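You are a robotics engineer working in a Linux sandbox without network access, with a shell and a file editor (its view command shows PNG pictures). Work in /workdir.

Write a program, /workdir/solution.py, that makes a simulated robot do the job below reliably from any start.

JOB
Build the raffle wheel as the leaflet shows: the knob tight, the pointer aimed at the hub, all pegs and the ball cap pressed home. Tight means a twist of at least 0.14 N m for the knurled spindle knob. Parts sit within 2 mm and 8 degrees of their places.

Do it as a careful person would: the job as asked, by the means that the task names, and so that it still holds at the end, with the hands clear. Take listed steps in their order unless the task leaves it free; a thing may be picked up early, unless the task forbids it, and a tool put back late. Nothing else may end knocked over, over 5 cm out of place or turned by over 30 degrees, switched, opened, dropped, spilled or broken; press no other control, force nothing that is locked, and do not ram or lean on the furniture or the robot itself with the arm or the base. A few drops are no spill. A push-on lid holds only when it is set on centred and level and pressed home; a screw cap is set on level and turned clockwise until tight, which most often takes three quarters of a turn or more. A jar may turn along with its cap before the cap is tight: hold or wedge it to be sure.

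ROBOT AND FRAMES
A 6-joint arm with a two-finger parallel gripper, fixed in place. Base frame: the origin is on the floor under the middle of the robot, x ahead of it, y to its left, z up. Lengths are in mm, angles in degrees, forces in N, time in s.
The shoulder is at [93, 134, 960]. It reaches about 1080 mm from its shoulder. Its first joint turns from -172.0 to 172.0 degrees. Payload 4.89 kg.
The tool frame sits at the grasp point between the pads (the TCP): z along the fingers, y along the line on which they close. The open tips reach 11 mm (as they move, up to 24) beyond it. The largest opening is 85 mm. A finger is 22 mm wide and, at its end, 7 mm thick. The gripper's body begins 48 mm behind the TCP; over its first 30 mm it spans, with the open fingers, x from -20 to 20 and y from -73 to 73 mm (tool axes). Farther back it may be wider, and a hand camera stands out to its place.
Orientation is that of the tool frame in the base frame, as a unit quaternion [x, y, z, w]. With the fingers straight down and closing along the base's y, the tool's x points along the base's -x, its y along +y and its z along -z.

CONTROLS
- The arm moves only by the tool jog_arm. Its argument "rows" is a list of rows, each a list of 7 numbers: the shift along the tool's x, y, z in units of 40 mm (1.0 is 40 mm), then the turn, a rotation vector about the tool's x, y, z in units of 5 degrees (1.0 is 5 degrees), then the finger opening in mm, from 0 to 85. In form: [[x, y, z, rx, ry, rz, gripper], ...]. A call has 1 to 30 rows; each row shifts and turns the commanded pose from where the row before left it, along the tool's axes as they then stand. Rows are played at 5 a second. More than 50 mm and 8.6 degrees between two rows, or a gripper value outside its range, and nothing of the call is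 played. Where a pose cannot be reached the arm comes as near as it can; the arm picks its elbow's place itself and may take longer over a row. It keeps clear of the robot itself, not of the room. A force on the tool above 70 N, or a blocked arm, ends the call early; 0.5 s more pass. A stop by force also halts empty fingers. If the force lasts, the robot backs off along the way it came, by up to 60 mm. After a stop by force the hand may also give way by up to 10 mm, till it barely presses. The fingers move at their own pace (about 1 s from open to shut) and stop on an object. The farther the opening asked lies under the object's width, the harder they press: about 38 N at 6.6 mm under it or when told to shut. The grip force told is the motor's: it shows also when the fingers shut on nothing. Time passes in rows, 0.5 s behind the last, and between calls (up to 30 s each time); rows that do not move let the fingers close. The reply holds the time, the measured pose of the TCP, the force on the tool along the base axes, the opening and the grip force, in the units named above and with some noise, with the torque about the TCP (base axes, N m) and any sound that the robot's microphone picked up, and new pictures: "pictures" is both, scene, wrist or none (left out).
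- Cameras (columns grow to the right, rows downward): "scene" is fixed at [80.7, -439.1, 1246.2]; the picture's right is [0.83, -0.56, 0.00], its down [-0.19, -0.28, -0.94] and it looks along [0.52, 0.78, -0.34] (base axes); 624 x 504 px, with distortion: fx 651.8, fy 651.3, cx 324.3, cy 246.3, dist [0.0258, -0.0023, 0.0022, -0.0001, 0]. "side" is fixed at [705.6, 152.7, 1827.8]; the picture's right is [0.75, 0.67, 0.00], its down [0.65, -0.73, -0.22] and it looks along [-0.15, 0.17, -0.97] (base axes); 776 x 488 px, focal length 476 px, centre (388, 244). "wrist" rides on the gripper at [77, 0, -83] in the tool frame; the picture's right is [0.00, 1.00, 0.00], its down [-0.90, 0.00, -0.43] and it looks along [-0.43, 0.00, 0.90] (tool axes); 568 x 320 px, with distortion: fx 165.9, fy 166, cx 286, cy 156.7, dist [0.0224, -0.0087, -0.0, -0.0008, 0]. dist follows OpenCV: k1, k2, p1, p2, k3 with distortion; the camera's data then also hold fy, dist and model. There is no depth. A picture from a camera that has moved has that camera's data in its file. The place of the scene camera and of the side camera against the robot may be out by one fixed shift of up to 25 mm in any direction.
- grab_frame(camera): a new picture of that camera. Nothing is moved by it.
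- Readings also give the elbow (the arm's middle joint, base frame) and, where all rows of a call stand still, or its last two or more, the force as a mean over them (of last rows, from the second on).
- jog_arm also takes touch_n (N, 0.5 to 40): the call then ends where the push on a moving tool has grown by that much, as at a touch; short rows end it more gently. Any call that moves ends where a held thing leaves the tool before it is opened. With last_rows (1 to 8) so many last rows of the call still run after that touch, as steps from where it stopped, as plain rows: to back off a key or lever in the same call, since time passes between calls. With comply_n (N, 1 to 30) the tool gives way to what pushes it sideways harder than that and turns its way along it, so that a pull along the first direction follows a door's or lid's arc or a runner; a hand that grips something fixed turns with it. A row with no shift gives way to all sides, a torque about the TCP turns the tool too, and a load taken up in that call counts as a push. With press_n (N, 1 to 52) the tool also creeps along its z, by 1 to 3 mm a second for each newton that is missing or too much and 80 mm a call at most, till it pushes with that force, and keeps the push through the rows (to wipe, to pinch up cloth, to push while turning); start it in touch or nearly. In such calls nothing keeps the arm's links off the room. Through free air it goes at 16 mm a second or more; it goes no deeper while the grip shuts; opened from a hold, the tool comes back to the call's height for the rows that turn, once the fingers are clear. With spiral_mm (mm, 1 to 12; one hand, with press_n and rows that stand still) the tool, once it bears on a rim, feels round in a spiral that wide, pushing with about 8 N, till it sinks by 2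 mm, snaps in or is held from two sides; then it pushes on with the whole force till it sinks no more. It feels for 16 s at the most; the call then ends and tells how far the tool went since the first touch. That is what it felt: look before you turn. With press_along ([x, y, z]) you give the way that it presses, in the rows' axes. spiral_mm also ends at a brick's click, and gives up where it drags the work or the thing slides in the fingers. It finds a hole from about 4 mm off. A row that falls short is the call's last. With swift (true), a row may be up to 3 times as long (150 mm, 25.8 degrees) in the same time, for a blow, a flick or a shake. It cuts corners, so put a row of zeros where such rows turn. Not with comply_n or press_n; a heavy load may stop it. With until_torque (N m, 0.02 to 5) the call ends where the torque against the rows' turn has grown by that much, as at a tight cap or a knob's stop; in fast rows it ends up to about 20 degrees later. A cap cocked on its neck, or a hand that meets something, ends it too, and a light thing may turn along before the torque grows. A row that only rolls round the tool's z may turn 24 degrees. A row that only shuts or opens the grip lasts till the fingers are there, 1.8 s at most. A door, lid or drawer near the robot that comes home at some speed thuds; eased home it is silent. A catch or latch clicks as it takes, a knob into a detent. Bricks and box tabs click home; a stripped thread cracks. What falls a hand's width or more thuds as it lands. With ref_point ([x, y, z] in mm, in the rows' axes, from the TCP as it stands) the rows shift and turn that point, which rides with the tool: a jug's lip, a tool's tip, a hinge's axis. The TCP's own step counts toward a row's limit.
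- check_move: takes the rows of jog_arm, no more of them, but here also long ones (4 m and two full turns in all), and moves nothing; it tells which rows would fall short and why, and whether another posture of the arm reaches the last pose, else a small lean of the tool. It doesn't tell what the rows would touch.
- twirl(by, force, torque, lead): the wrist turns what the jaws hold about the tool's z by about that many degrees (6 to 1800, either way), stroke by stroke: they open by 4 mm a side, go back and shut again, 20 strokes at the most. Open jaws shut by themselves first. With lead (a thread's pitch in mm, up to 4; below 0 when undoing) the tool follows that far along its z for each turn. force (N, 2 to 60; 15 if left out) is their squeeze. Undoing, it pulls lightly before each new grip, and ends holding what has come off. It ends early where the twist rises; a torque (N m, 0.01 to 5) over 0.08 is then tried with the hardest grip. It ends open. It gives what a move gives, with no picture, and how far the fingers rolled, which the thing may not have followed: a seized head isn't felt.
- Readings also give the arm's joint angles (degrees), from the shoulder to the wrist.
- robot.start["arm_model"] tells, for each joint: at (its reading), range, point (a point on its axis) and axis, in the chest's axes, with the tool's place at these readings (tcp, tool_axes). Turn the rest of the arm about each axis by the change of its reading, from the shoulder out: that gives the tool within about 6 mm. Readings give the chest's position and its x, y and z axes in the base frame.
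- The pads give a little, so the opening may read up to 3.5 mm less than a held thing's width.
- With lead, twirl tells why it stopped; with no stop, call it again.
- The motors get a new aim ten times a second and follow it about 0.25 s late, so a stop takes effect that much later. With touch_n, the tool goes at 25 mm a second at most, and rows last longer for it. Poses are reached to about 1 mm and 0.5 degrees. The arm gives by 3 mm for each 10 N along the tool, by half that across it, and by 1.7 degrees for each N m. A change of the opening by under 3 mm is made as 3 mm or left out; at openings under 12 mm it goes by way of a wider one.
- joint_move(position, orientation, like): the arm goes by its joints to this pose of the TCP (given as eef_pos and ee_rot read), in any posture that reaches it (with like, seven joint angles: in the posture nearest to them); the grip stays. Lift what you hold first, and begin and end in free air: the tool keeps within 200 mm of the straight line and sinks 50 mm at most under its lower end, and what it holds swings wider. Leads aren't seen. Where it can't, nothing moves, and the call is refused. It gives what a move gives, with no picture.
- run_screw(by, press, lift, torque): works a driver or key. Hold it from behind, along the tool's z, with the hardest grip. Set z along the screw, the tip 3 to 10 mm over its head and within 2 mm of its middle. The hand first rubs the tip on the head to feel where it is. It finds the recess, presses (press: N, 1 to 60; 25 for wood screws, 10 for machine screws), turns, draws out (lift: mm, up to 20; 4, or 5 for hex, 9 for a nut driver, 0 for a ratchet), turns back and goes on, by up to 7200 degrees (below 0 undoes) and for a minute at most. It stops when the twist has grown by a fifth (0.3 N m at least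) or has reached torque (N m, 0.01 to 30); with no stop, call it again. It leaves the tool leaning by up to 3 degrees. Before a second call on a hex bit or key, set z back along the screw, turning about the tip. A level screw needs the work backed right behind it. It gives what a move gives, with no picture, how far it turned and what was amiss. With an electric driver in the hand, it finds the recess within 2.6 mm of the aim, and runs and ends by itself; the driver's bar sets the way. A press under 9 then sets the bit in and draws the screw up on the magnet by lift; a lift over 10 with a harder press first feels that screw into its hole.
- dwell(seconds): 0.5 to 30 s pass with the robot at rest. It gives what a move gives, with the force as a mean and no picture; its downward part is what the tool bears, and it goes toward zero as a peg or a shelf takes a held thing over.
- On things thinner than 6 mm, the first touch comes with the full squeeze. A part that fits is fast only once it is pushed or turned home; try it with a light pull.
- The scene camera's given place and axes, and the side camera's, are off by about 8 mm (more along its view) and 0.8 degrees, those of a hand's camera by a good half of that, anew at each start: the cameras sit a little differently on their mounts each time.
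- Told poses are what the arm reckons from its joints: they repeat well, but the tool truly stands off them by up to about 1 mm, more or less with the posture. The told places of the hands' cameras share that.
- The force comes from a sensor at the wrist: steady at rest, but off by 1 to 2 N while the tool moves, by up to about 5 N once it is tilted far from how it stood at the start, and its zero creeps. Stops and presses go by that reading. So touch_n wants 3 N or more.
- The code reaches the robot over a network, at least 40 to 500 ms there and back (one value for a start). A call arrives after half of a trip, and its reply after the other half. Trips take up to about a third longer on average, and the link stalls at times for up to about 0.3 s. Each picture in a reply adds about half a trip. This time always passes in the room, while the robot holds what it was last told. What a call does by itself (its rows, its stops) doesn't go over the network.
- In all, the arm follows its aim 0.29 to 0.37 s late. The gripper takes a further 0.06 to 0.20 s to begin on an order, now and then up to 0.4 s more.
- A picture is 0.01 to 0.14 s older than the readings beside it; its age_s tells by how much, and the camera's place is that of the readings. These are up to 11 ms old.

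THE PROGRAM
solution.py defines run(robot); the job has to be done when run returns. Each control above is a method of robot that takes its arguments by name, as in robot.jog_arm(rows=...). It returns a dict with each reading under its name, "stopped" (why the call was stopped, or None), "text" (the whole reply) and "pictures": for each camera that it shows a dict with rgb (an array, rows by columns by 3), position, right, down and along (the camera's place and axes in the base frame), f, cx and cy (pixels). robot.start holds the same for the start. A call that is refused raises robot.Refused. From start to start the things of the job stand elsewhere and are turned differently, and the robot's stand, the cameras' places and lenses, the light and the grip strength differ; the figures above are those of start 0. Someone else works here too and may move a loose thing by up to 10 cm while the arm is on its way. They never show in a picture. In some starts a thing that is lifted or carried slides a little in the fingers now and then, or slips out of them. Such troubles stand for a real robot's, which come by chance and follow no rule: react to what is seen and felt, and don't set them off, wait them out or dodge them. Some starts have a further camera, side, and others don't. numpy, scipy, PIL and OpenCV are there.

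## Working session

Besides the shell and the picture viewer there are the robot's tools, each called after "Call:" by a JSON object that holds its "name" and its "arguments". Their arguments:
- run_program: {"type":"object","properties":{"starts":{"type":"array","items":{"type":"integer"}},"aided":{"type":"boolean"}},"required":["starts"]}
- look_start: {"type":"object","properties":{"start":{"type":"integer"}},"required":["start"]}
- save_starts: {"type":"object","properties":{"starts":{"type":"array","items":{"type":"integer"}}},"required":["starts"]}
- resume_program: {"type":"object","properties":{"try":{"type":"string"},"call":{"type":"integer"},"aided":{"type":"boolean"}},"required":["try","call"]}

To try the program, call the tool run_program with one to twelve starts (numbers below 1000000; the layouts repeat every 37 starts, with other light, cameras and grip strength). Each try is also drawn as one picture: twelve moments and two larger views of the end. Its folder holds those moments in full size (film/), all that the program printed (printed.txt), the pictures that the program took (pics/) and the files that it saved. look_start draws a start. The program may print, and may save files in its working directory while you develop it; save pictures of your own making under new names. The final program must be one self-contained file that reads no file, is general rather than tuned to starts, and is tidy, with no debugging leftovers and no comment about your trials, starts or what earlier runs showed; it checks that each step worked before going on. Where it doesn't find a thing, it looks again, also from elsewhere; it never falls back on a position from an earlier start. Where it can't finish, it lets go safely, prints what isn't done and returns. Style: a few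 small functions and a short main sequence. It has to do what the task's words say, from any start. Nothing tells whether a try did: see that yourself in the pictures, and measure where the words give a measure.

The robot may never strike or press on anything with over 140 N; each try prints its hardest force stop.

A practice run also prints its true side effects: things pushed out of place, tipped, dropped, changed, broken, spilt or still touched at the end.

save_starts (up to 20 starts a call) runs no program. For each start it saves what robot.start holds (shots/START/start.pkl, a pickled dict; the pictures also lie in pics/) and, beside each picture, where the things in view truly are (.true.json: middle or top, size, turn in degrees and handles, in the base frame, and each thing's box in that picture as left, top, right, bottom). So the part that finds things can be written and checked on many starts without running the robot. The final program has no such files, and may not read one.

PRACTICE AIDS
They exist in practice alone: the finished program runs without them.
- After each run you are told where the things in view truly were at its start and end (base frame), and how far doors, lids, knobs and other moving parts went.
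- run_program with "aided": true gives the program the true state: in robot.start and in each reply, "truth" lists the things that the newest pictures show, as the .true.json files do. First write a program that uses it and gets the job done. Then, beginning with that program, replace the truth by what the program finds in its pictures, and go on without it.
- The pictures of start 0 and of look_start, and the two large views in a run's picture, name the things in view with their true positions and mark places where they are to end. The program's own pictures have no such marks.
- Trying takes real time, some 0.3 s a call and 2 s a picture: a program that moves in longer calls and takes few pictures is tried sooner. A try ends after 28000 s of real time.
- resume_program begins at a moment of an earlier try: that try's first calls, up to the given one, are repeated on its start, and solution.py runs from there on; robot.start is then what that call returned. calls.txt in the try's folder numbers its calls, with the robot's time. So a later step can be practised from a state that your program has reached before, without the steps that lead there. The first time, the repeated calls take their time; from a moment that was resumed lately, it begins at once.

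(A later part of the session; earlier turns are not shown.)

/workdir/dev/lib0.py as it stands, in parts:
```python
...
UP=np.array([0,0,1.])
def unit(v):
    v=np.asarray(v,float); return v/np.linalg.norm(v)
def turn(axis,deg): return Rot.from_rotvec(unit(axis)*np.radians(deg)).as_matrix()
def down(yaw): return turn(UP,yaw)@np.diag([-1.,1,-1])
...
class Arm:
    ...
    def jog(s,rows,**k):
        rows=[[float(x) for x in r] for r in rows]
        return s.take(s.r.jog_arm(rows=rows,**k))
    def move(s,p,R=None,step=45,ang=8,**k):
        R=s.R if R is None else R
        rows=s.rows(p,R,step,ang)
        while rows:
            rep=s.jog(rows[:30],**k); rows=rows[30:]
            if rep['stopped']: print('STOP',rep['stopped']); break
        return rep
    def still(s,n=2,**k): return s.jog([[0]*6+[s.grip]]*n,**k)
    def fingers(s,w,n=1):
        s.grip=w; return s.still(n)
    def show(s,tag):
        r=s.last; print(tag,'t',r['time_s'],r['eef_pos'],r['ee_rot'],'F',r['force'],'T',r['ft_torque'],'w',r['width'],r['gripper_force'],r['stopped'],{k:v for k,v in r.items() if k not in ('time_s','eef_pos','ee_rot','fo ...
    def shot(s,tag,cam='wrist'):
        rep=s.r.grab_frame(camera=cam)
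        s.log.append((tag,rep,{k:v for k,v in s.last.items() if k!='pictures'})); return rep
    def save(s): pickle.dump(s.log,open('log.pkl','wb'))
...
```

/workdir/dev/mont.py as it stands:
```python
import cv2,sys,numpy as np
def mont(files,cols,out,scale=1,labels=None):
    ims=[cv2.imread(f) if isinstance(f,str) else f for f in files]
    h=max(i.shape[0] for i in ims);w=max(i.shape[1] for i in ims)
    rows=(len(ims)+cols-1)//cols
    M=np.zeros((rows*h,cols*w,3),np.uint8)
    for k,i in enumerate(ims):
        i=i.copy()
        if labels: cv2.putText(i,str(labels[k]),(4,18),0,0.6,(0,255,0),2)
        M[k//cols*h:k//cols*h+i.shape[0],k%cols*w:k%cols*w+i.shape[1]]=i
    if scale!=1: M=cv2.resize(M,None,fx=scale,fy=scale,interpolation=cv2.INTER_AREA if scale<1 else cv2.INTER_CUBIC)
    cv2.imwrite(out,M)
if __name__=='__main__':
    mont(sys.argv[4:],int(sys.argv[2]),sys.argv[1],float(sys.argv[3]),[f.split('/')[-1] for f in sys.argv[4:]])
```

View /workdir/dev/m1.png

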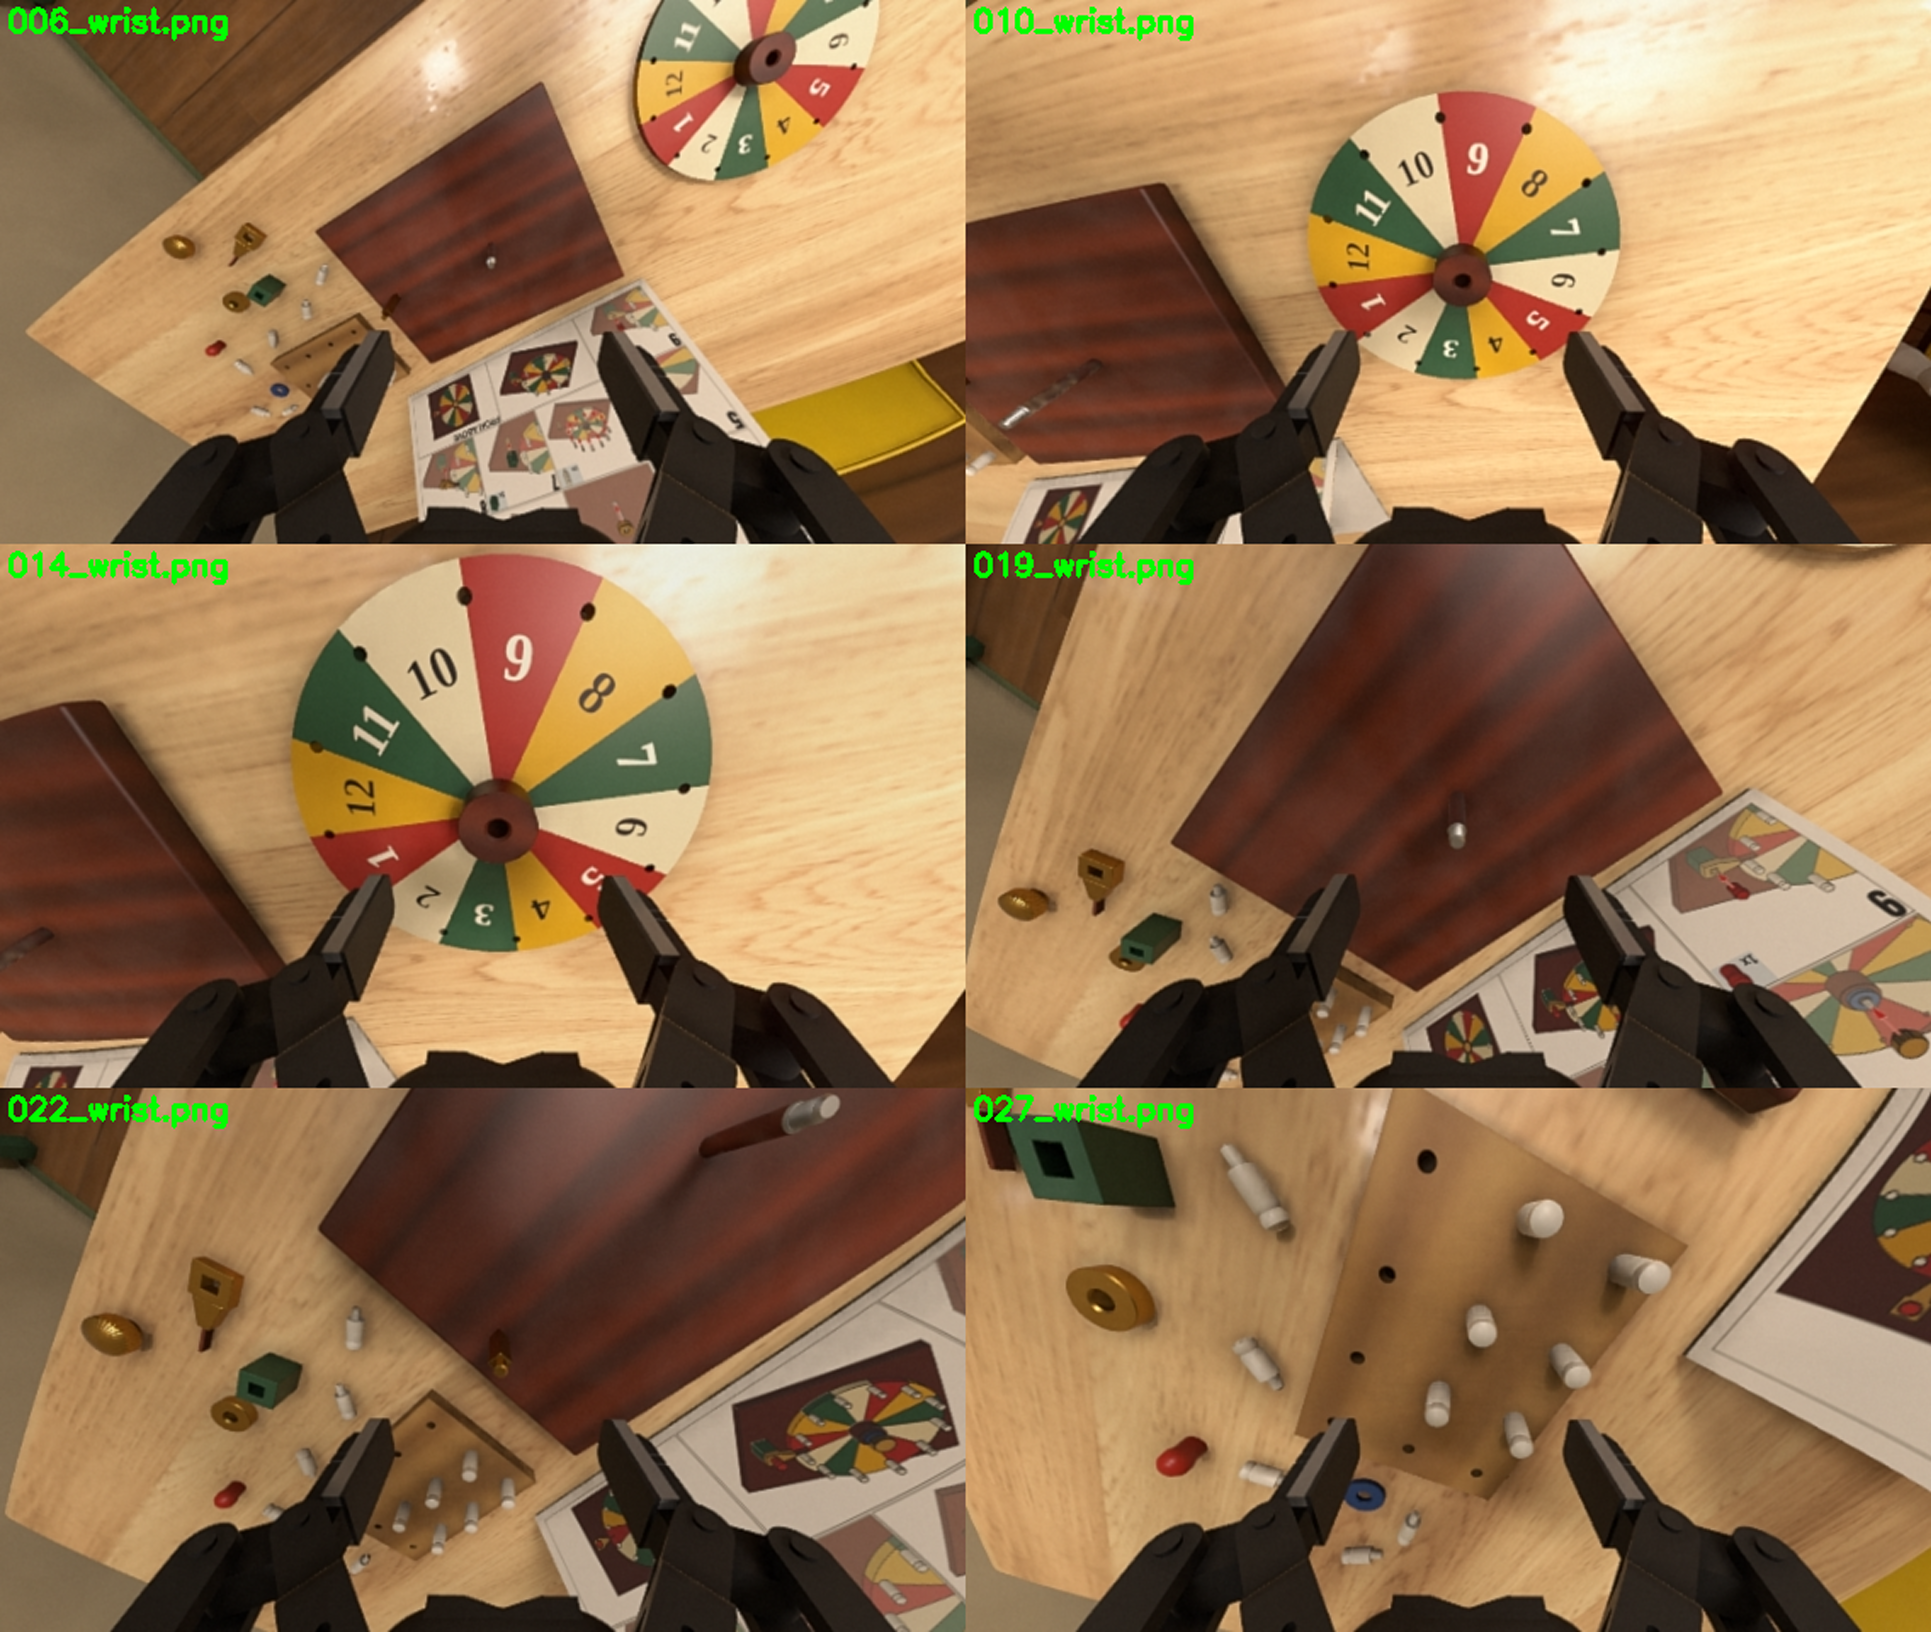

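View /workdir/dev/m2.png

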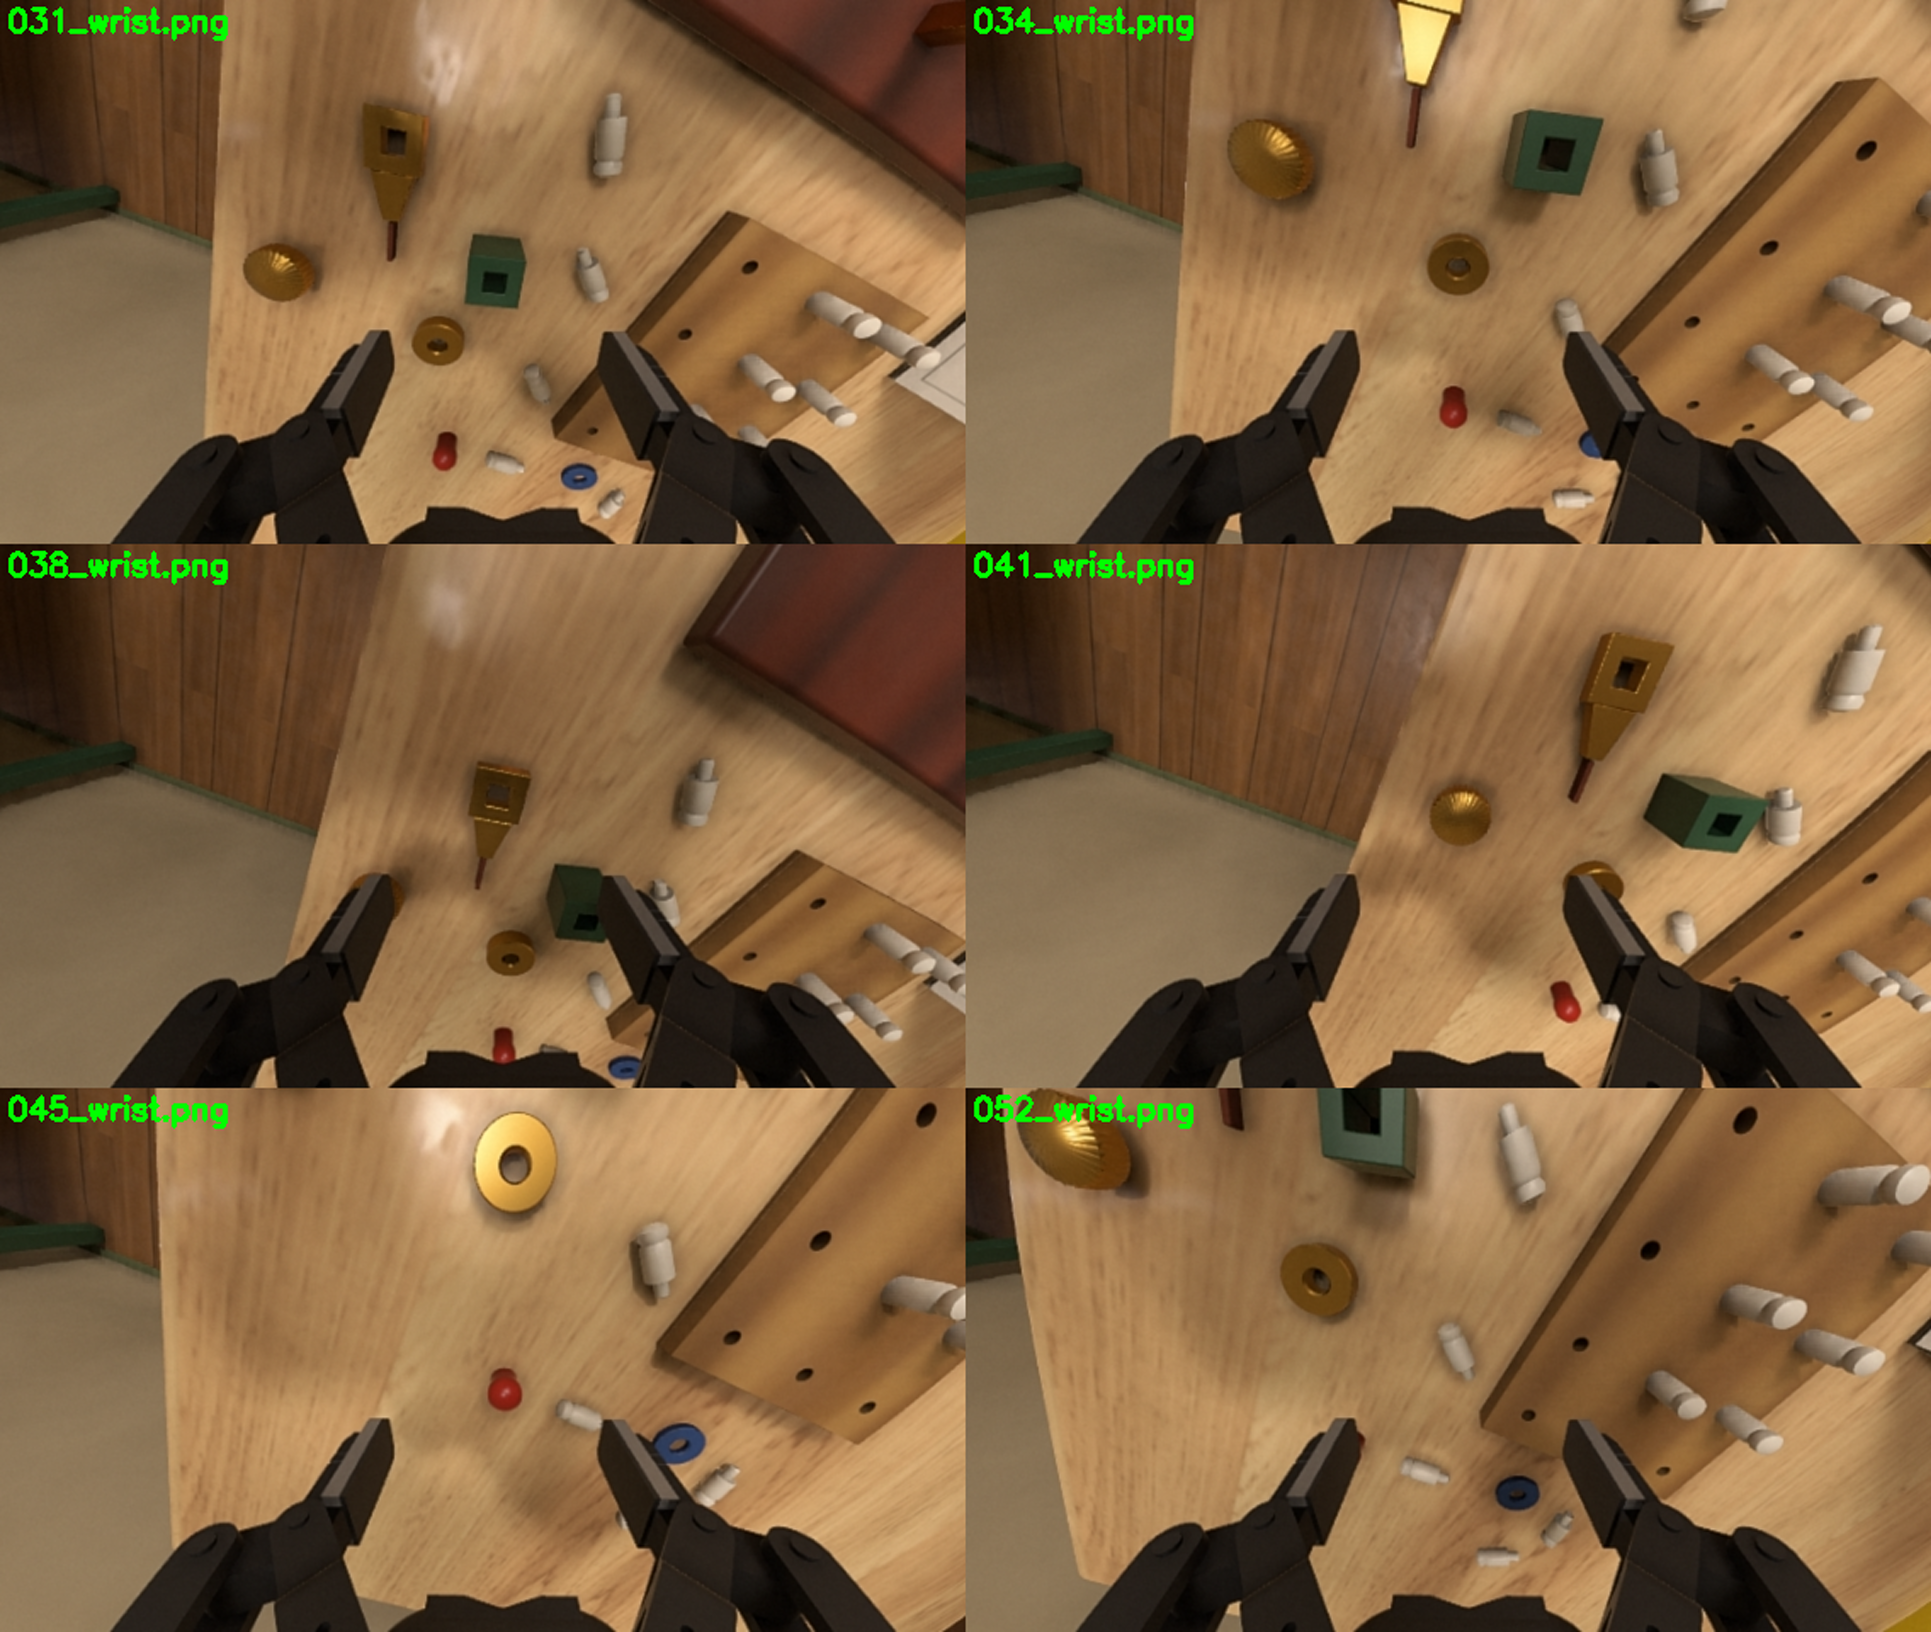

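```bash
cd /workdir; cat >> dev/lib0.py <<'E'
ORIGIN=np.array([60.,0,960]); L1,L2,D4,D5,D6=425.,392.,134.,100.,242.1
LO=np.array([-170,-95,2,-66,-170,-175.]); HI=np.array([170,112,164,273,170,175.])
def fk(q):
    q1,q2,q3,q4,q5,q6=np.radians(q)
    r=np.array([np.cos(q1),np.sin(q1),0]); n=np.cross(UP,r); ph=q2+q3-q4
    w=np.cos(ph)*r-np.sin(ph)*UP; d=-np.sin(ph)*r-np.cos(ph)*UP
    z=np.sin(q5)*d+np.cos(q5)*n
    p=ORIGIN+L1*(np.sin(q2)*r+np.cos(q2)*UP)+L2*(np.sin(q2+q3)*r+np.cos(q2+q3)*UP)+D4*n+D5*w+D6*z
    x=-w*np.cos(q6)+np.cross(z,-w)*np.sin(q6)
    return p,np.column_stack([x,np.cross(z,x),z])
def ik(p,R):
    z=R[:,2]; c=np.asarray(p)-ORIGIN-D6*z; h=np.hypot(c[0],c[1])
    if h<D4+50: return None
    q1=np.arctan2(c[1],c[0])-np.arcsin(D4/h)
    r=np.array([np.cos(q1),np.sin(q1),0]); n=np.cross(UP,r)
    q5=np.arccos(z@n); ph=np.arctan2(-z@r,-z[2]); w=np.cos(ph)*r-np.sin(ph)*UP
    e=c-D5*w; a,b=e@r,e[2]; cs=(a*a+b*b-L1**2-L2**2)/(2*L1*L2)
    if abs(cs)>1: return None
    q3=np.arccos(cs); q2=np.arctan2(a,b)-np.arctan2(L2*np.sin(q3),L1+L2*cs)
    q6=np.arctan2(R[:,0]@np.cross(z,-w),R[:,0]@-w)
    q=np.degrees([q1,q2,q3,q2+q3-ph,q5,q6])
    return q if (q>LO+4).all() and (q<HI-4).all() else None
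def jmove(s,p,R,**k):
    q0,q1=ik(s.p,s.R),ik(p,R)
    if q0 is None: q0=np.delete(s.last['joint angles'],2)
    assert q1 is not None,('unreachable',p)
    n=int(max(1,np.ceil(np.abs(q1-q0).max()/7.5),np.ceil(np.linalg.norm(p-s.p)/40)))
    rows=[];p0,R0=s.p,s.R
    for t in np.arange(1,n+1)/n:
        pi,Ri=fk(q0+(q1-q0)*t); pi[2]=max(pi[2],s.p[2]+(p[2]-s.p[2])*t) if t<1 else p[2]
        rows+=s.rows(pi,Ri,48,8.4,p0,R0); p0,R0=pi,Ri
    while rows:
        rep=s.jog(rows[:30],**k); rows=rows[30:]
        if rep['stopped']: print('STOP',rep['stopped']); break
    return s.move(p,R)
Arm.jmove=jmove
CAM=np.array([77,0,-83.])
def lean(yaw,tilt):
    "camera side opposite to heading yaw; tilt>0 lowers the camera (fingers point along the heading)"
    return down(yaw)@turn([0,1,0],-tilt)
E
cat > dev/t_ik.py <<'E'
import sys; sys.path.insert(0,'dev')
from lib0 import *
for tag,rep,st in pickle.load(open('runs/004_start9/log.pkl','rb')):
    q=np.delete(st['joint angles'],2); p,R=fk(q); Rm=Rot.from_quat(st['ee_rot']).as_matrix()
    c=rep['pictures']['wrist']; C=np.column_stack([c['right'],c['down'],c['along']])
    print(tag,(p-st['eef_pos']).round(1),Rot.from_matrix(R.T@Rm).as_rotvec(degrees=True).round(2), None if ik(p,R) is None else (ik(p,R)-q).round(2).max(), (Rm.T@(c['position']-st['eef_pos'])).round(2),(Rm.T@C).T.round(4).ravel())
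print(lean(0,30))
E
python3 dev/t_ik.py
cat > dev/e2.py <<'E'
def view(a,tag,target,yaw,tilt,dist,off=0,via=None):
    R=lean(yaw,tilt); al=turn([0,1,0],off)@unit([-0.43,0,0.9])
    p=np.asarray(target,float)-R@(CAM+al*dist)
    if ik(p,R) is None: print('skip',tag,yaw,tilt); return
    if via:
        a.move([a.p[0],a.p[1],max(via,a.p[2])]); a.jmove(np.array([p[0],p[1],max(via,p[2])]),R); a.move(p,R)
    else: a.jmove(p,R)
    print(tag,'err',(a.p-p).round(2),Rot.from_matrix(R.T@a.R).as_rotvec(degrees=True).round(2),p.round(),a.last['force']); a.shot(tag)
def run(robot):
    a=Arm(robot)
    try:
        W=[111,457,762]
        for yaw,tilt,d in [(70,0,200),(-20,0,200),(-95,0,220),(160,0,200),(70,-30,190),(70,25,220),(-20,-30,190),(160,-30,190)]:
            view(a,'wheel',W,yaw,tilt,d)
        a.jmove(np.array([111,457,870.]),down(70))
        for w in (85,60,40,30,20,12,0):
            a.fingers(w); a.still(1); a.show('w'); a.shot('grip%d'%w)
        a.fingers(85)
        p0=a.p.copy();R0=a.R.copy()
        for d in (0.1,0.1,0.1,0.2,0.2,0.5,-0.1,-0.1,-0.2,-0.2,-0.5):
            a.jog([[d/40,0,0,0,0,0,85]]); print('step x',d,(R0.T@(a.p-p0)).round(2),a.last['ee_rot'])
        for d in (0.1,0.1,0.1,0.2,0.2,0.5,-0.1,-0.1,-0.2,-0.2,-0.5):
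            a.jog([[0,d/40,0,0,0,0,85]]); print('step y',d,(R0.T@(a.p-p0)).round(2),a.last['ee_rot'])
        a.move([111,457,920])
        S=[430,490,800];P=[583,490,797]
        for yaw in (0,60,120,175): view(a,'spindle',S,yaw,20,130,30,via=880)
        for yaw in (175,120,60,0): view(a,'post',P,yaw,20,130,30,via=880)
        a.move([a.p[0],a.p[1],950])
        a.jmove(np.array([800,130,1000.]),down(0))
        a.shot('hand','scene'); a.shot('hand','side')
        a.jmove(np.array([800,130,1000.]),down(60)); a.shot('hand','scene')
        a.fingers(20); a.jmove(np.array([800,130,1000.]),down(150)); a.shot('hand','scene'); a.fingers(85)
        a.jmove(np.array([700,380,900.]),down(30))
        for n,p in dict(ball=[869,413,760],knob=[777,293,760],pointer=[710,334,755],peg=[796,461,756]).items():
            for yaw,tilt,d,off in [(30,-25,150,0),(30,30,125,5),(100,30,125,5),(-50,25,135,5)]:
                view(a,n,p,yaw,tilt,d,off+15,via=830)
    finally:
        a.save()
E
python3 - <<'E'
import sys; sys.path.insert(0,'dev')
from lib0 import *
def v(target,yaw,tilt,dist,off):
    R=lean(yaw,tilt); al=turn([0,1,0],off)@unit([-0.43,0,0.9]); p=np.asarray(target,float)-R@(CAM+al*dist); print(p.round(),(p+R@CAM).round(),ik(p,R) is not None)
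for yaw in (0,60,120,175): v([430,490,800],yaw,20,130,30)
for yaw,tilt,d,off in [(30,-25,150,0),(30,30,125,5),(100,30,125,5),(-50,25,135,5)]: v([777,293,760],yaw,tilt,d,off+15)
for yaw,tilt,d in [(70,0,200),(-20,0,200),(-95,0,220),(160,0,200),(70,-30,190),(70,25,220),(-20,-30,190),(160,-30,190)]: v([111,457,762],yaw,tilt,d,0)
E
cat dev/lib0.py dev/e2.py > solution.py
```

```text
over [ 0.2 -0.1  0.3] [-0.08  0.08 -0.05] 0.0 [ 77.56   0.34 -82.41] [ 7.000e-04  9.999e-01  2.900e-03 -9.019e-01  1.900e-03 -4.319e-01
 -4.320e-01 -2.300e-03  9.019e-01]
wheel [0.5 0.1 0.1] [-0.04 -0.07 -0.04] 0.0 [ 77.43   0.45 -82.76] [ 0.000e+00  1.000e+00  1.400e-03 -9.034e-01  6.000e-04 -4.287e-01
 -4.287e-01 -1.200e-03  9.034e-01]
wheel [0.4 0.1 0. ] [-0.05  0.    0.03] 0.0 [ 77.41   0.36 -82.59] [ 0.0015  1.      0.0023 -0.9029  0.0023 -0.4298 -0.4299 -0.0014  0.9029]
spindle [ 0.1 -0.1 -0.2] [-0.06  0.03 -0.03] -0.0 [ 7.753e+01 -2.000e-02 -8.228e+01] [ 5.000e-04  1.000e+00  2.600e-03 -9.020e-01  1.500e-03 -4.319e-01
 -4.318e-01 -2.100e-03  9.020e-01]
post [-0.1  0.2 -0.4] [ 0.03 -0.08  0.07] 0.0 [ 77.42   0.17 -82.64] [ 2.100e-03  9.999e-01  2.000e-03 -9.031e-01  2.700e-03 -4.296e-01
 -4.296e-01 -8.000e-04  9.030e-01]
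rack [-0.2  0.3  1. ] [-0.02  0.08  0.13] 0.0 [ 78.    -0.42 -82.7 ] [ 2.100e-03  1.000e+00  1.300e-03 -9.022e-01  2.500e-03 -4.314e-01
 -4.314e-01 -2.000e-04  9.022e-01]
pillar [-0.5  0.2 -0.8] [ 0.02 -0.08  0.09] -0.0 [ 77.53  -0.39 -82.27] [ 1.300e-03  1.000e+00  6.000e-04 -9.024e-01  1.500e-03 -4.309e-01
 -4.308e-01 -1.000e-04  9.024e-01]
collar [-0.2  0.4  0.2] [0.   0.11 0.12] -0.0 [ 77.74  -0.2  -82.47] [ 2.100e-03  1.000e+00  6.000e-04 -9.016e-01  2.200e-03 -4.324e-01
 -4.325e-01  4.000e-04  9.016e-01]
pointer [0.1 0.3 0.6] [-0.    0.11  0.01] 0.0 [ 7.774e+01 -5.000e-02 -8.247e+01] [-0.000e+00  1.000e+00  4.000e-04 -9.016e-01  2.000e-04 -4.326e-01
 -4.327e-01 -5.000e-04  9.016e-01]
knob [-0.5  0.3 -0.4] [0.05 0.04 0.09] -0.0 [ 77.87  -0.26 -82.2 ] [ 1.2000e-03  1.0001e+00  7.0000e-04 -9.0190e-01  1.4000e-03 -4.3200e-01
 -4.3200e-01 -2.0000e-04  9.0190e-01]
ball [ 0.8 -0.6  0.7] [ 0.01  0.17 -0.02] None [ 77.53  -0.2  -82.6 ] [ 4.0000e-04  1.0001e+00  6.0000e-04 -9.0150e-01  7.0000e-04 -4.3280e-01
 -4.3280e-01 -4.0000e-04  9.0150e-01]
washer [-0.4  0.7  0.1] [-0.08  0.04 -0.02] None [ 77.57   0.36 -82.39] [ 5.000e-04  1.000e+00  2.000e-03 -9.016e-01  1.300e-03 -4.326e-01
 -4.326e-01 -1.600e-03  9.016e-01]
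peg [ 0.  -0.1 -0.4] [-0.07 -0.05  0.01] 0.0 [ 7.765e+01  1.000e-02 -8.264e+01] [ 8.000e-04  1.000e+00  2.100e-03 -9.025e-01  1.700e-03 -4.307e-01
 -4.307e-01 -1.500e-03  9.026e-01]
[[-0.8660254  0.         0.5      ]
 [ 0.         1.         0.       ]
 [-0.5        0.        -0.8660254]]
[496. 490. 874.] [395. 490. 925.] True
[463. 547. 874.] [413. 460. 925.] True
[397. 547. 874.] [447. 460. 925.] True
[364. 496. 874.] [465. 487. 925.] True
[840. 329. 797.] [809. 312. 905.] False
[808. 311. 828.] [714. 257. 862.] True
[771. 328. 828.] [790. 221. 862.] True
[800. 265. 834.] [733. 346. 876.] True
[108. 448. 859.] [ 82. 376. 942.] True
[102. 460. 859.] [ 30. 486. 942.] True
[113. 475. 878.] [119. 551. 961.] True
[120. 454. 859.] [192. 428. 942.] True
[125. 495. 841.] [116. 471. 951.] True
[ 89. 396. 859.] [ 53. 297. 902.] True
[149. 443. 841.] [125. 452. 951.] True
[ 73. 471. 841.] [ 97. 462. 951.] True
```

Call:
{"name": "run_program", "arguments": {"starts": [9], "aided": true}}

```text
start 9: the program ran to its end; ended at 274 s after 193 calls; force stops 0; side effects: none; picture: runs/005_start9/film.png
truly, at the start (base frame, mm): raffle wheel base middle [450.0, 490.0, 790.0], turned 0.0 degrees; brass thrust collar middle [790.0, 387.0, 755.0], turned 116.0 degrees; number wheel middle [111.0, 457.0, 766.0], turned 13.0 degrees; blue fibre washer middle [876.0, 545.0, 752.0], turned 80.0 degrees; green pillar middle [726.0, 394.0, 765.0], turned 19.0 degrees; brass pointer middle [702.0, 332.0, 755.0], turned -166.0 degrees; knurled spindle knob middle [777.0, 293.0, 760.0], turned 116.0 degrees; wheel peg middle [649.0, 415.0, 756.0], turned -150.0 degrees; wheel peg middle [710.0, 445.0, 756.0], turned -130.0 degrees; wheel peg middle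 [796.0, 461.0, 756.0], turned 48.0 degrees; wheel peg middle [941.0, 564.0, 756.0], turned 119.0 degrees; wheel peg middle [671.0, 555.0, 772.0], turned 0.0 degrees; wheel peg middle [717.0, 555.0, 772.0], turned 0.0 degrees; wheel peg middle [763.0, 555.0, 772.0], turned 0.0 degrees; wheel peg middle [882.0, 478.0, 756.0], turned 91.0 degrees; wheel peg middle [671.0, 601.0, 772.0], turned 0.0 degrees
truly, at the end (base frame, mm): raffle wheel base middle [450.0, 490.0, 790.0], turned 0.0 degrees; brass thrust collar middle [790.0, 387.0, 755.0], turned 116.0 degrees; number wheel middle [111.0, 457.0, 766.0], turned 13.0 degrees; blue fibre washer middle [876.0, 545.0, 752.0], turned 80.0 degrees; green pillar middle [726.0, 394.0, 765.0], turned 19.0 degrees; brass pointer middle [702.0, 332.0, 755.0], turned -166.0 degrees; knurled spindle knob middle [777.0, 293.0, 760.0], turned 116.0 degrees; wheel peg middle [649.0, 415.0, 756.0], turned -150.0 degrees; wheel peg middle [710.0, 445.0, 756.0], turned -130.0 degrees; wheel peg middle [796.0, 461.0, 756.0], turned 48.0 degrees; wheel peg middle [941.0, 564.0, 756.0], turned 119.0 degrees; wheel peg middle [671.0, 555.0, 772.0], turned 0.0 degrees; wheel peg middle [717.0, 555.0, 772.0], turned 0.0 degrees; wheel peg middle [763.0, 555.0, 772.0], turned 0.0 degrees; wheel peg middle [882.0, 478.0, 756.0], turned 91.0 degrees; wheel peg middle [671.0, 601.0, 772.0], turned 0.0 degrees
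75, 0.818, 0.002, 0.003]
step y 0.1 [-0.07 -0.19  0.  ] [-0.575, 0.818, 0.002, 0.003]
step y 0.1 [-0.07 -0.19  0.1 ] [-0.575, 0.818, 0.002, 0.003]
step y 0.1 [-0.07 -0.19  0.1 ] [-0.575, 0.818, 0.002, 0.003]
step y 0.2 [-0.07 -0.19  0.1 ] [-0.575, 0.818, 0.002, 0.003]
step y 0.2 [-0.07 -0.19  0.1 ] [-0.575, 0.818, 0.002, 0.003]
step y 0.5 [-0.46  0.8  -0.1 ] [-0.575, 0.818, 0.002, 0.003]
step y -0.1 [-0.46  0.8  -0.1 ] [-0.575, 0.818, 0.002, 0.003]
step y -0.1 [-0.46  0.8  -0.1 ] [-0.575, 0.818, 0.002, 0.003]
step y -0.2 [-0.46  0.8  -0.1 ] [-0.575, 0.818, 0.002, 0.003]
step y -0.2 [ 0.03 -0.22 -0.  ] [-0.575, 0.818, 0.002, 0.003]
step y -0.5 [ 0.03 -0.22 -0.1 ] [-0.575, 0.818, 0.002, 0.003]
spindle err [ 0.58  0.   -0.29] [-0.09 -0.15  0.13] [496. 490. 874.] [0.3, 0.7, 0.0]
spindle err [-0.56 -0.09  0.21] [-0.34 -0.4  -0.05] [463. 547. 874.] [-0.2, 0.5, 0.1]
spindle err [0.76 0.51 0.01] [-0.44  0.16 -0.13] [397. 547. 874.] [0.0, 0.3, 1.3]
spindle err [-0.13 -0.05  0.51] [ 0.01  0.05 -0.23] [364. 496. 874.] [-0.5, 0.1, 1.2]
post err [-1.03 -0.05 -0.39] [0.22 0.05 0.31] [517. 496. 871.] [0.1, 0.0, 1.1]
post err [-0.44  0.11 -0.29] [ 0.24 -0.35  0.07] [550. 547. 871.] [-0.3, 0.4, 1.3]
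post err [ 0.14  0.31 -0.09] [ 0.36  0.01 -0.12] [616. 547. 871.] [-0.1, 0.7, 0.7]
post err [-0.42 -0.4   0.61] [ 0.02 -0.17  0.11] [649. 490. 871.] [0.1, 0.9, -0.5]
skip ball 30 -25
ball err [-0.17 -0.76  0.16] [-0.29  0.    0.31] [900. 431. 828.] [-0.4, 0.9, -0.3]
ball err [ 0.47 -0.19  0.26] [ 0.3   0.08 -0.07] [863. 448. 828.] [-0.4, 0.2, 0.6]
ball err [ 0.39 -0.22  0.01] [ 0.09  0.09 -0.09] [892. 385. 834.] [0.2, 0.1, -1.2]
skip knob 30 -25
knob err [-0.87  0.04 -0.14] [-0.17  0.09 -0.07] [808. 311. 828.] [-0.2, 1.4, -0.7]
knob err [-1.03  0.31  0.26] [-0.31 -0.07  0.42] [771. 328. 828.] [-0.2, 0.5, 0.9]
knob err [-0.11 -0.52 -0.49] [ 0.2  -0.21 -0.12] [800. 265. 834.] [0.2, 0.9, -0.6]
pointer err [-0.2   0.01  0.12] [ 0.3   0.31 -0.11] [773. 370. 792.] [0.2, 0.2, 0.1]
pointer err [ 0.73 -0.66 -0.44] [-0.14  0.08  0.04] [741. 352. 823.] [-0.3, 0.7, -0.5]
pointer err [ 0.07 -0.49  0.36] [-0.14  0.13 -0.12] [704. 369. 823.] [-0.6, 0.2, 0.6]
pointer err [0.49 0.58 0.51] [-0.01 -0.33  0.35] [733. 306. 829.] [0.3, 0.9, -0.9]
skip peg 30 -25
peg err [-0.07  0.24 -0.04] [0.28 0.17 0.3 ] [827. 479. 824.] [-0.2, 1.0, -0.2]
peg err [-0.63  0.31 -0.94] [ 0.28 -0.1   0.43] [790. 496. 824.] [-0.8, 0.3, 0.9]
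peg err [ 0.59 -0.22  0.81] [0.06 0.25 0.02] [819. 433. 830.] [0.2, 0.6, -1.0]
```

```bash
cd /workdir; head -28 runs/005_start9/printed.txt | cut -c1-170; cat > dev/ld.py <<'E'
import pickle,cv2,numpy as np,sys,glob
sys.path.insert(0,'/workdir/dev')
from mont import mont
def load(run): return pickle.load(open(glob.glob(f'/workdir/runs/{run:03d}_*/log.pkl')[0],'rb'))
def pic(e): return list(e[1]['pictures'].values())[0]
def bgr(e): return np.ascontiguousarray(pic(e)['rgb'][...,::-1])
E
python3 - <<'E'
import sys; sys.path.insert(0,'dev')
from ld import *
L=load(5)
print([(i,e[0]) for i,e in enumerate(L)])
idx=[i for i,e in enumerate(L) if e[0] in('spindle','post')]
mont([cv2.resize(bgr(L[i])[0:130,250:320],None,fx=3.5,fy=3.5,interpolation=cv2.INTER_CUBIC) for i in idx],8,'dev/m1.png',1,idx)
idx=[i for i,e in enumerate(L) if e[0] in('ball','knob','pointer','peg')]
mont([cv2.resize(bgr(L[i])[55:155,236:336],None,fx=3.8,fy=3.8,interpolation=cv2.INTER_CUBIC) for i in idx],5,'dev/m2.png',1,idx)
idx=[i for i,e in enumerate(L) if e[0] in('hand',) and 'scene' in e[1]['pictures']]+[i for i,e in enumerate(L) if e[0] in ('grip40','grip20','grip0')]
mont([bgr(L[i]) for i in idx],3,'dev/m3.png',1,idx)
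E
```

```text
wheel err [-0.45  0.06  0.44] [-0.07  0.09 -0.05] [108. 448. 859.] [0.6, 0.3, 0.7]
wheel err [-0.14  0.45 -0.16] [-0.07  0.25  0.04] [102. 460. 859.] [0.8, -0.1, -0.1]
wheel err [ 0.74  0.33 -0.01] [-0.16  0.01  0.11] [113. 475. 878.] [0.2, 0.3, 0.0]
wheel err [ 0.54  0.55 -0.66] [-0.17 -0.32  0.15] [120. 454. 859.] [0.3, 0.1, 0.5]
wheel err [ 0.13 -0.36  0.46] [-0.05  0.12  0.14] [125. 495. 841.] [0.4, -0.4, 0.4]
wheel err [-0.37 -0.33 -0.24] [-0.23 -0.26 -0.  ] [ 89. 396. 859.] [0.3, 0.5, 0.4]
wheel err [-0.16  0.07 -0.04] [-0.   -0.23  0.27] [149. 443. 841.] [-0.2, -0.7, 1.3]
wheel err [-0.44  0.33  0.26] [ 0.3  -0.18  0.1 ] [ 73. 471. 841.] [1.2, 0.5, -0.9]
w t 57.9 [110.5, 456.7, 869.7] [-0.575, 0.818, 0.002, 0.003] F [0.7, 0.2, 0.3] T [-0.05, 0.1, 0.0] w 85.1 0.1 None {'mean force': [0.54, 0.17, 0.12], "joints allow a turn
w t 60.8 [110.5, 456.7, 869.7] [-0.575, 0.818, 0.002, 0.003] F [0.5, 0.1, 0.1] T [-0.04, 0.06, 0.01] w 60.5 0.2 None {'mean force': [0.59, 0.14, 0.12], "joints allow a tu
w t 63.7 [110.5, 456.7, 869.7] [-0.575, 0.818, 0.002, 0.003] F [0.5, 0.1, 0.1] T [-0.04, 0.06, 0.0] w 40.5 0.0 None {'mean force': [0.53, 0.18, 0.15], "joints allow a tur
w t 66.4 [110.5, 456.7, 869.7] [-0.575, 0.818, 0.002, 0.003] F [0.7, 0.4, 0.2] T [-0.09, 0.09, 0.01] w 30.4 0.1 None {'mean force': [0.54, 0.19, 0.1], "joints allow a tur
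w t 69.3 [110.5, 456.7, 869.7] [-0.575, 0.818, 0.002, 0.003] F [0.6, 0.3, 0.3] T [-0.06, 0.08, 0.0] w 20.5 0.0 None {'mean force': [0.47, 0.27, 0.08], "joints allow a tur
w t 72.2 [110.5, 456.7, 869.7] [-0.575, 0.818, 0.002, 0.003] F [0.4, 0.2, 0.1] T [-0.06, 0.05, 0.01] w 12.0 0.1 None {'mean force': [0.45, 0.28, 0.13], "joints allow a tu
w t 75.1 [110.5, 456.7, 869.7] [-0.575, 0.818, 0.002, 0.003] F [0.6, 0.3, 0.1] T [-0.07, 0.08, 0.01] w 0.0 30.0 None {'mean force': [0.52, 0.29, 0.16], "joints allow a tu
step x 0.1 [0. 0. 0.] [-0.575, 0.818, 0.002, 0.003]
step x 0.1 [0. 0. 0.] [-0.575, 0.818, 0.002, 0.003]
step x 0.1 [0. 0. 0.] [-0.575, 0.818, 0.002, 0.003]
step x 0.2 [0. 0. 0.] [-0.575, 0.818, 0.002, 0.003]
step x 0.2 [0. 0. 0.] [-0.575, 0.818, 0.002, 0.003]
step x 0.5 [ 1.57 -0.67  0.09] [-0.575, 0.818, 0.002, 0.003]
step x -0.1 [ 1.47 -0.64  0.09] [-0.575, 0.818, 0.002, 0.003]
step x -0.1 [ 1.47 -0.64  0.09] [-0.575, 0.818, 0.002, 0.003]
step x -0.2 [ 1.47 -0.64  0.09] [-0.575, 0.818, 0.002, 0.003]
step x -0.2 [ 1.47 -0.64  0.09] [-0.575, 0.818, 0.002, 0.003]
step x -0.5 [-0.07 -0.19  0.1 ] [-0.575, 0.818, 0.002, 0.003]
step y 0.1 [-0.07 -0.19  0.  ] [-0.575, 0.818, 0.002, 0.003]
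step y 0.1 [-0.07 -0.19  0.1 ] [-0.575, 0.818, 0.002, 0.003]
[(0, 'wheel'), (1, 'wheel'), (2, 'wheel'), (3, 'wheel'), (4, 'wheel'), (5, 'wheel'), (6, 'wheel'), (7, 'wheel'), (8, 'grip85'), (9, 'grip60'), (10, 'grip40'), (11, 'grip30'), (12, 'grip20'), (13, 'grip12'), (14, 'grip0'), (15, 'spindle'), (16, 'spindle'), (17, 'spindle'), (18, 'spindle'), (19, 'post'), (20, 'post'), (21, 'post'), (22, 'post'), (23, 'hand'), (24, 'hand'), (25, 'hand'), (26, 'hand'), (27, 'ball'), (28, 'ball'), (29, 'ball'), (30, 'knob'), (31, 'knob'), (32, 'knob'), (33, 'pointer'), (34, 'pointer'), (35, 'pointer'), (36, 'pointer'), (37, 'peg'), (38, 'peg'), (39, 'peg')]
```

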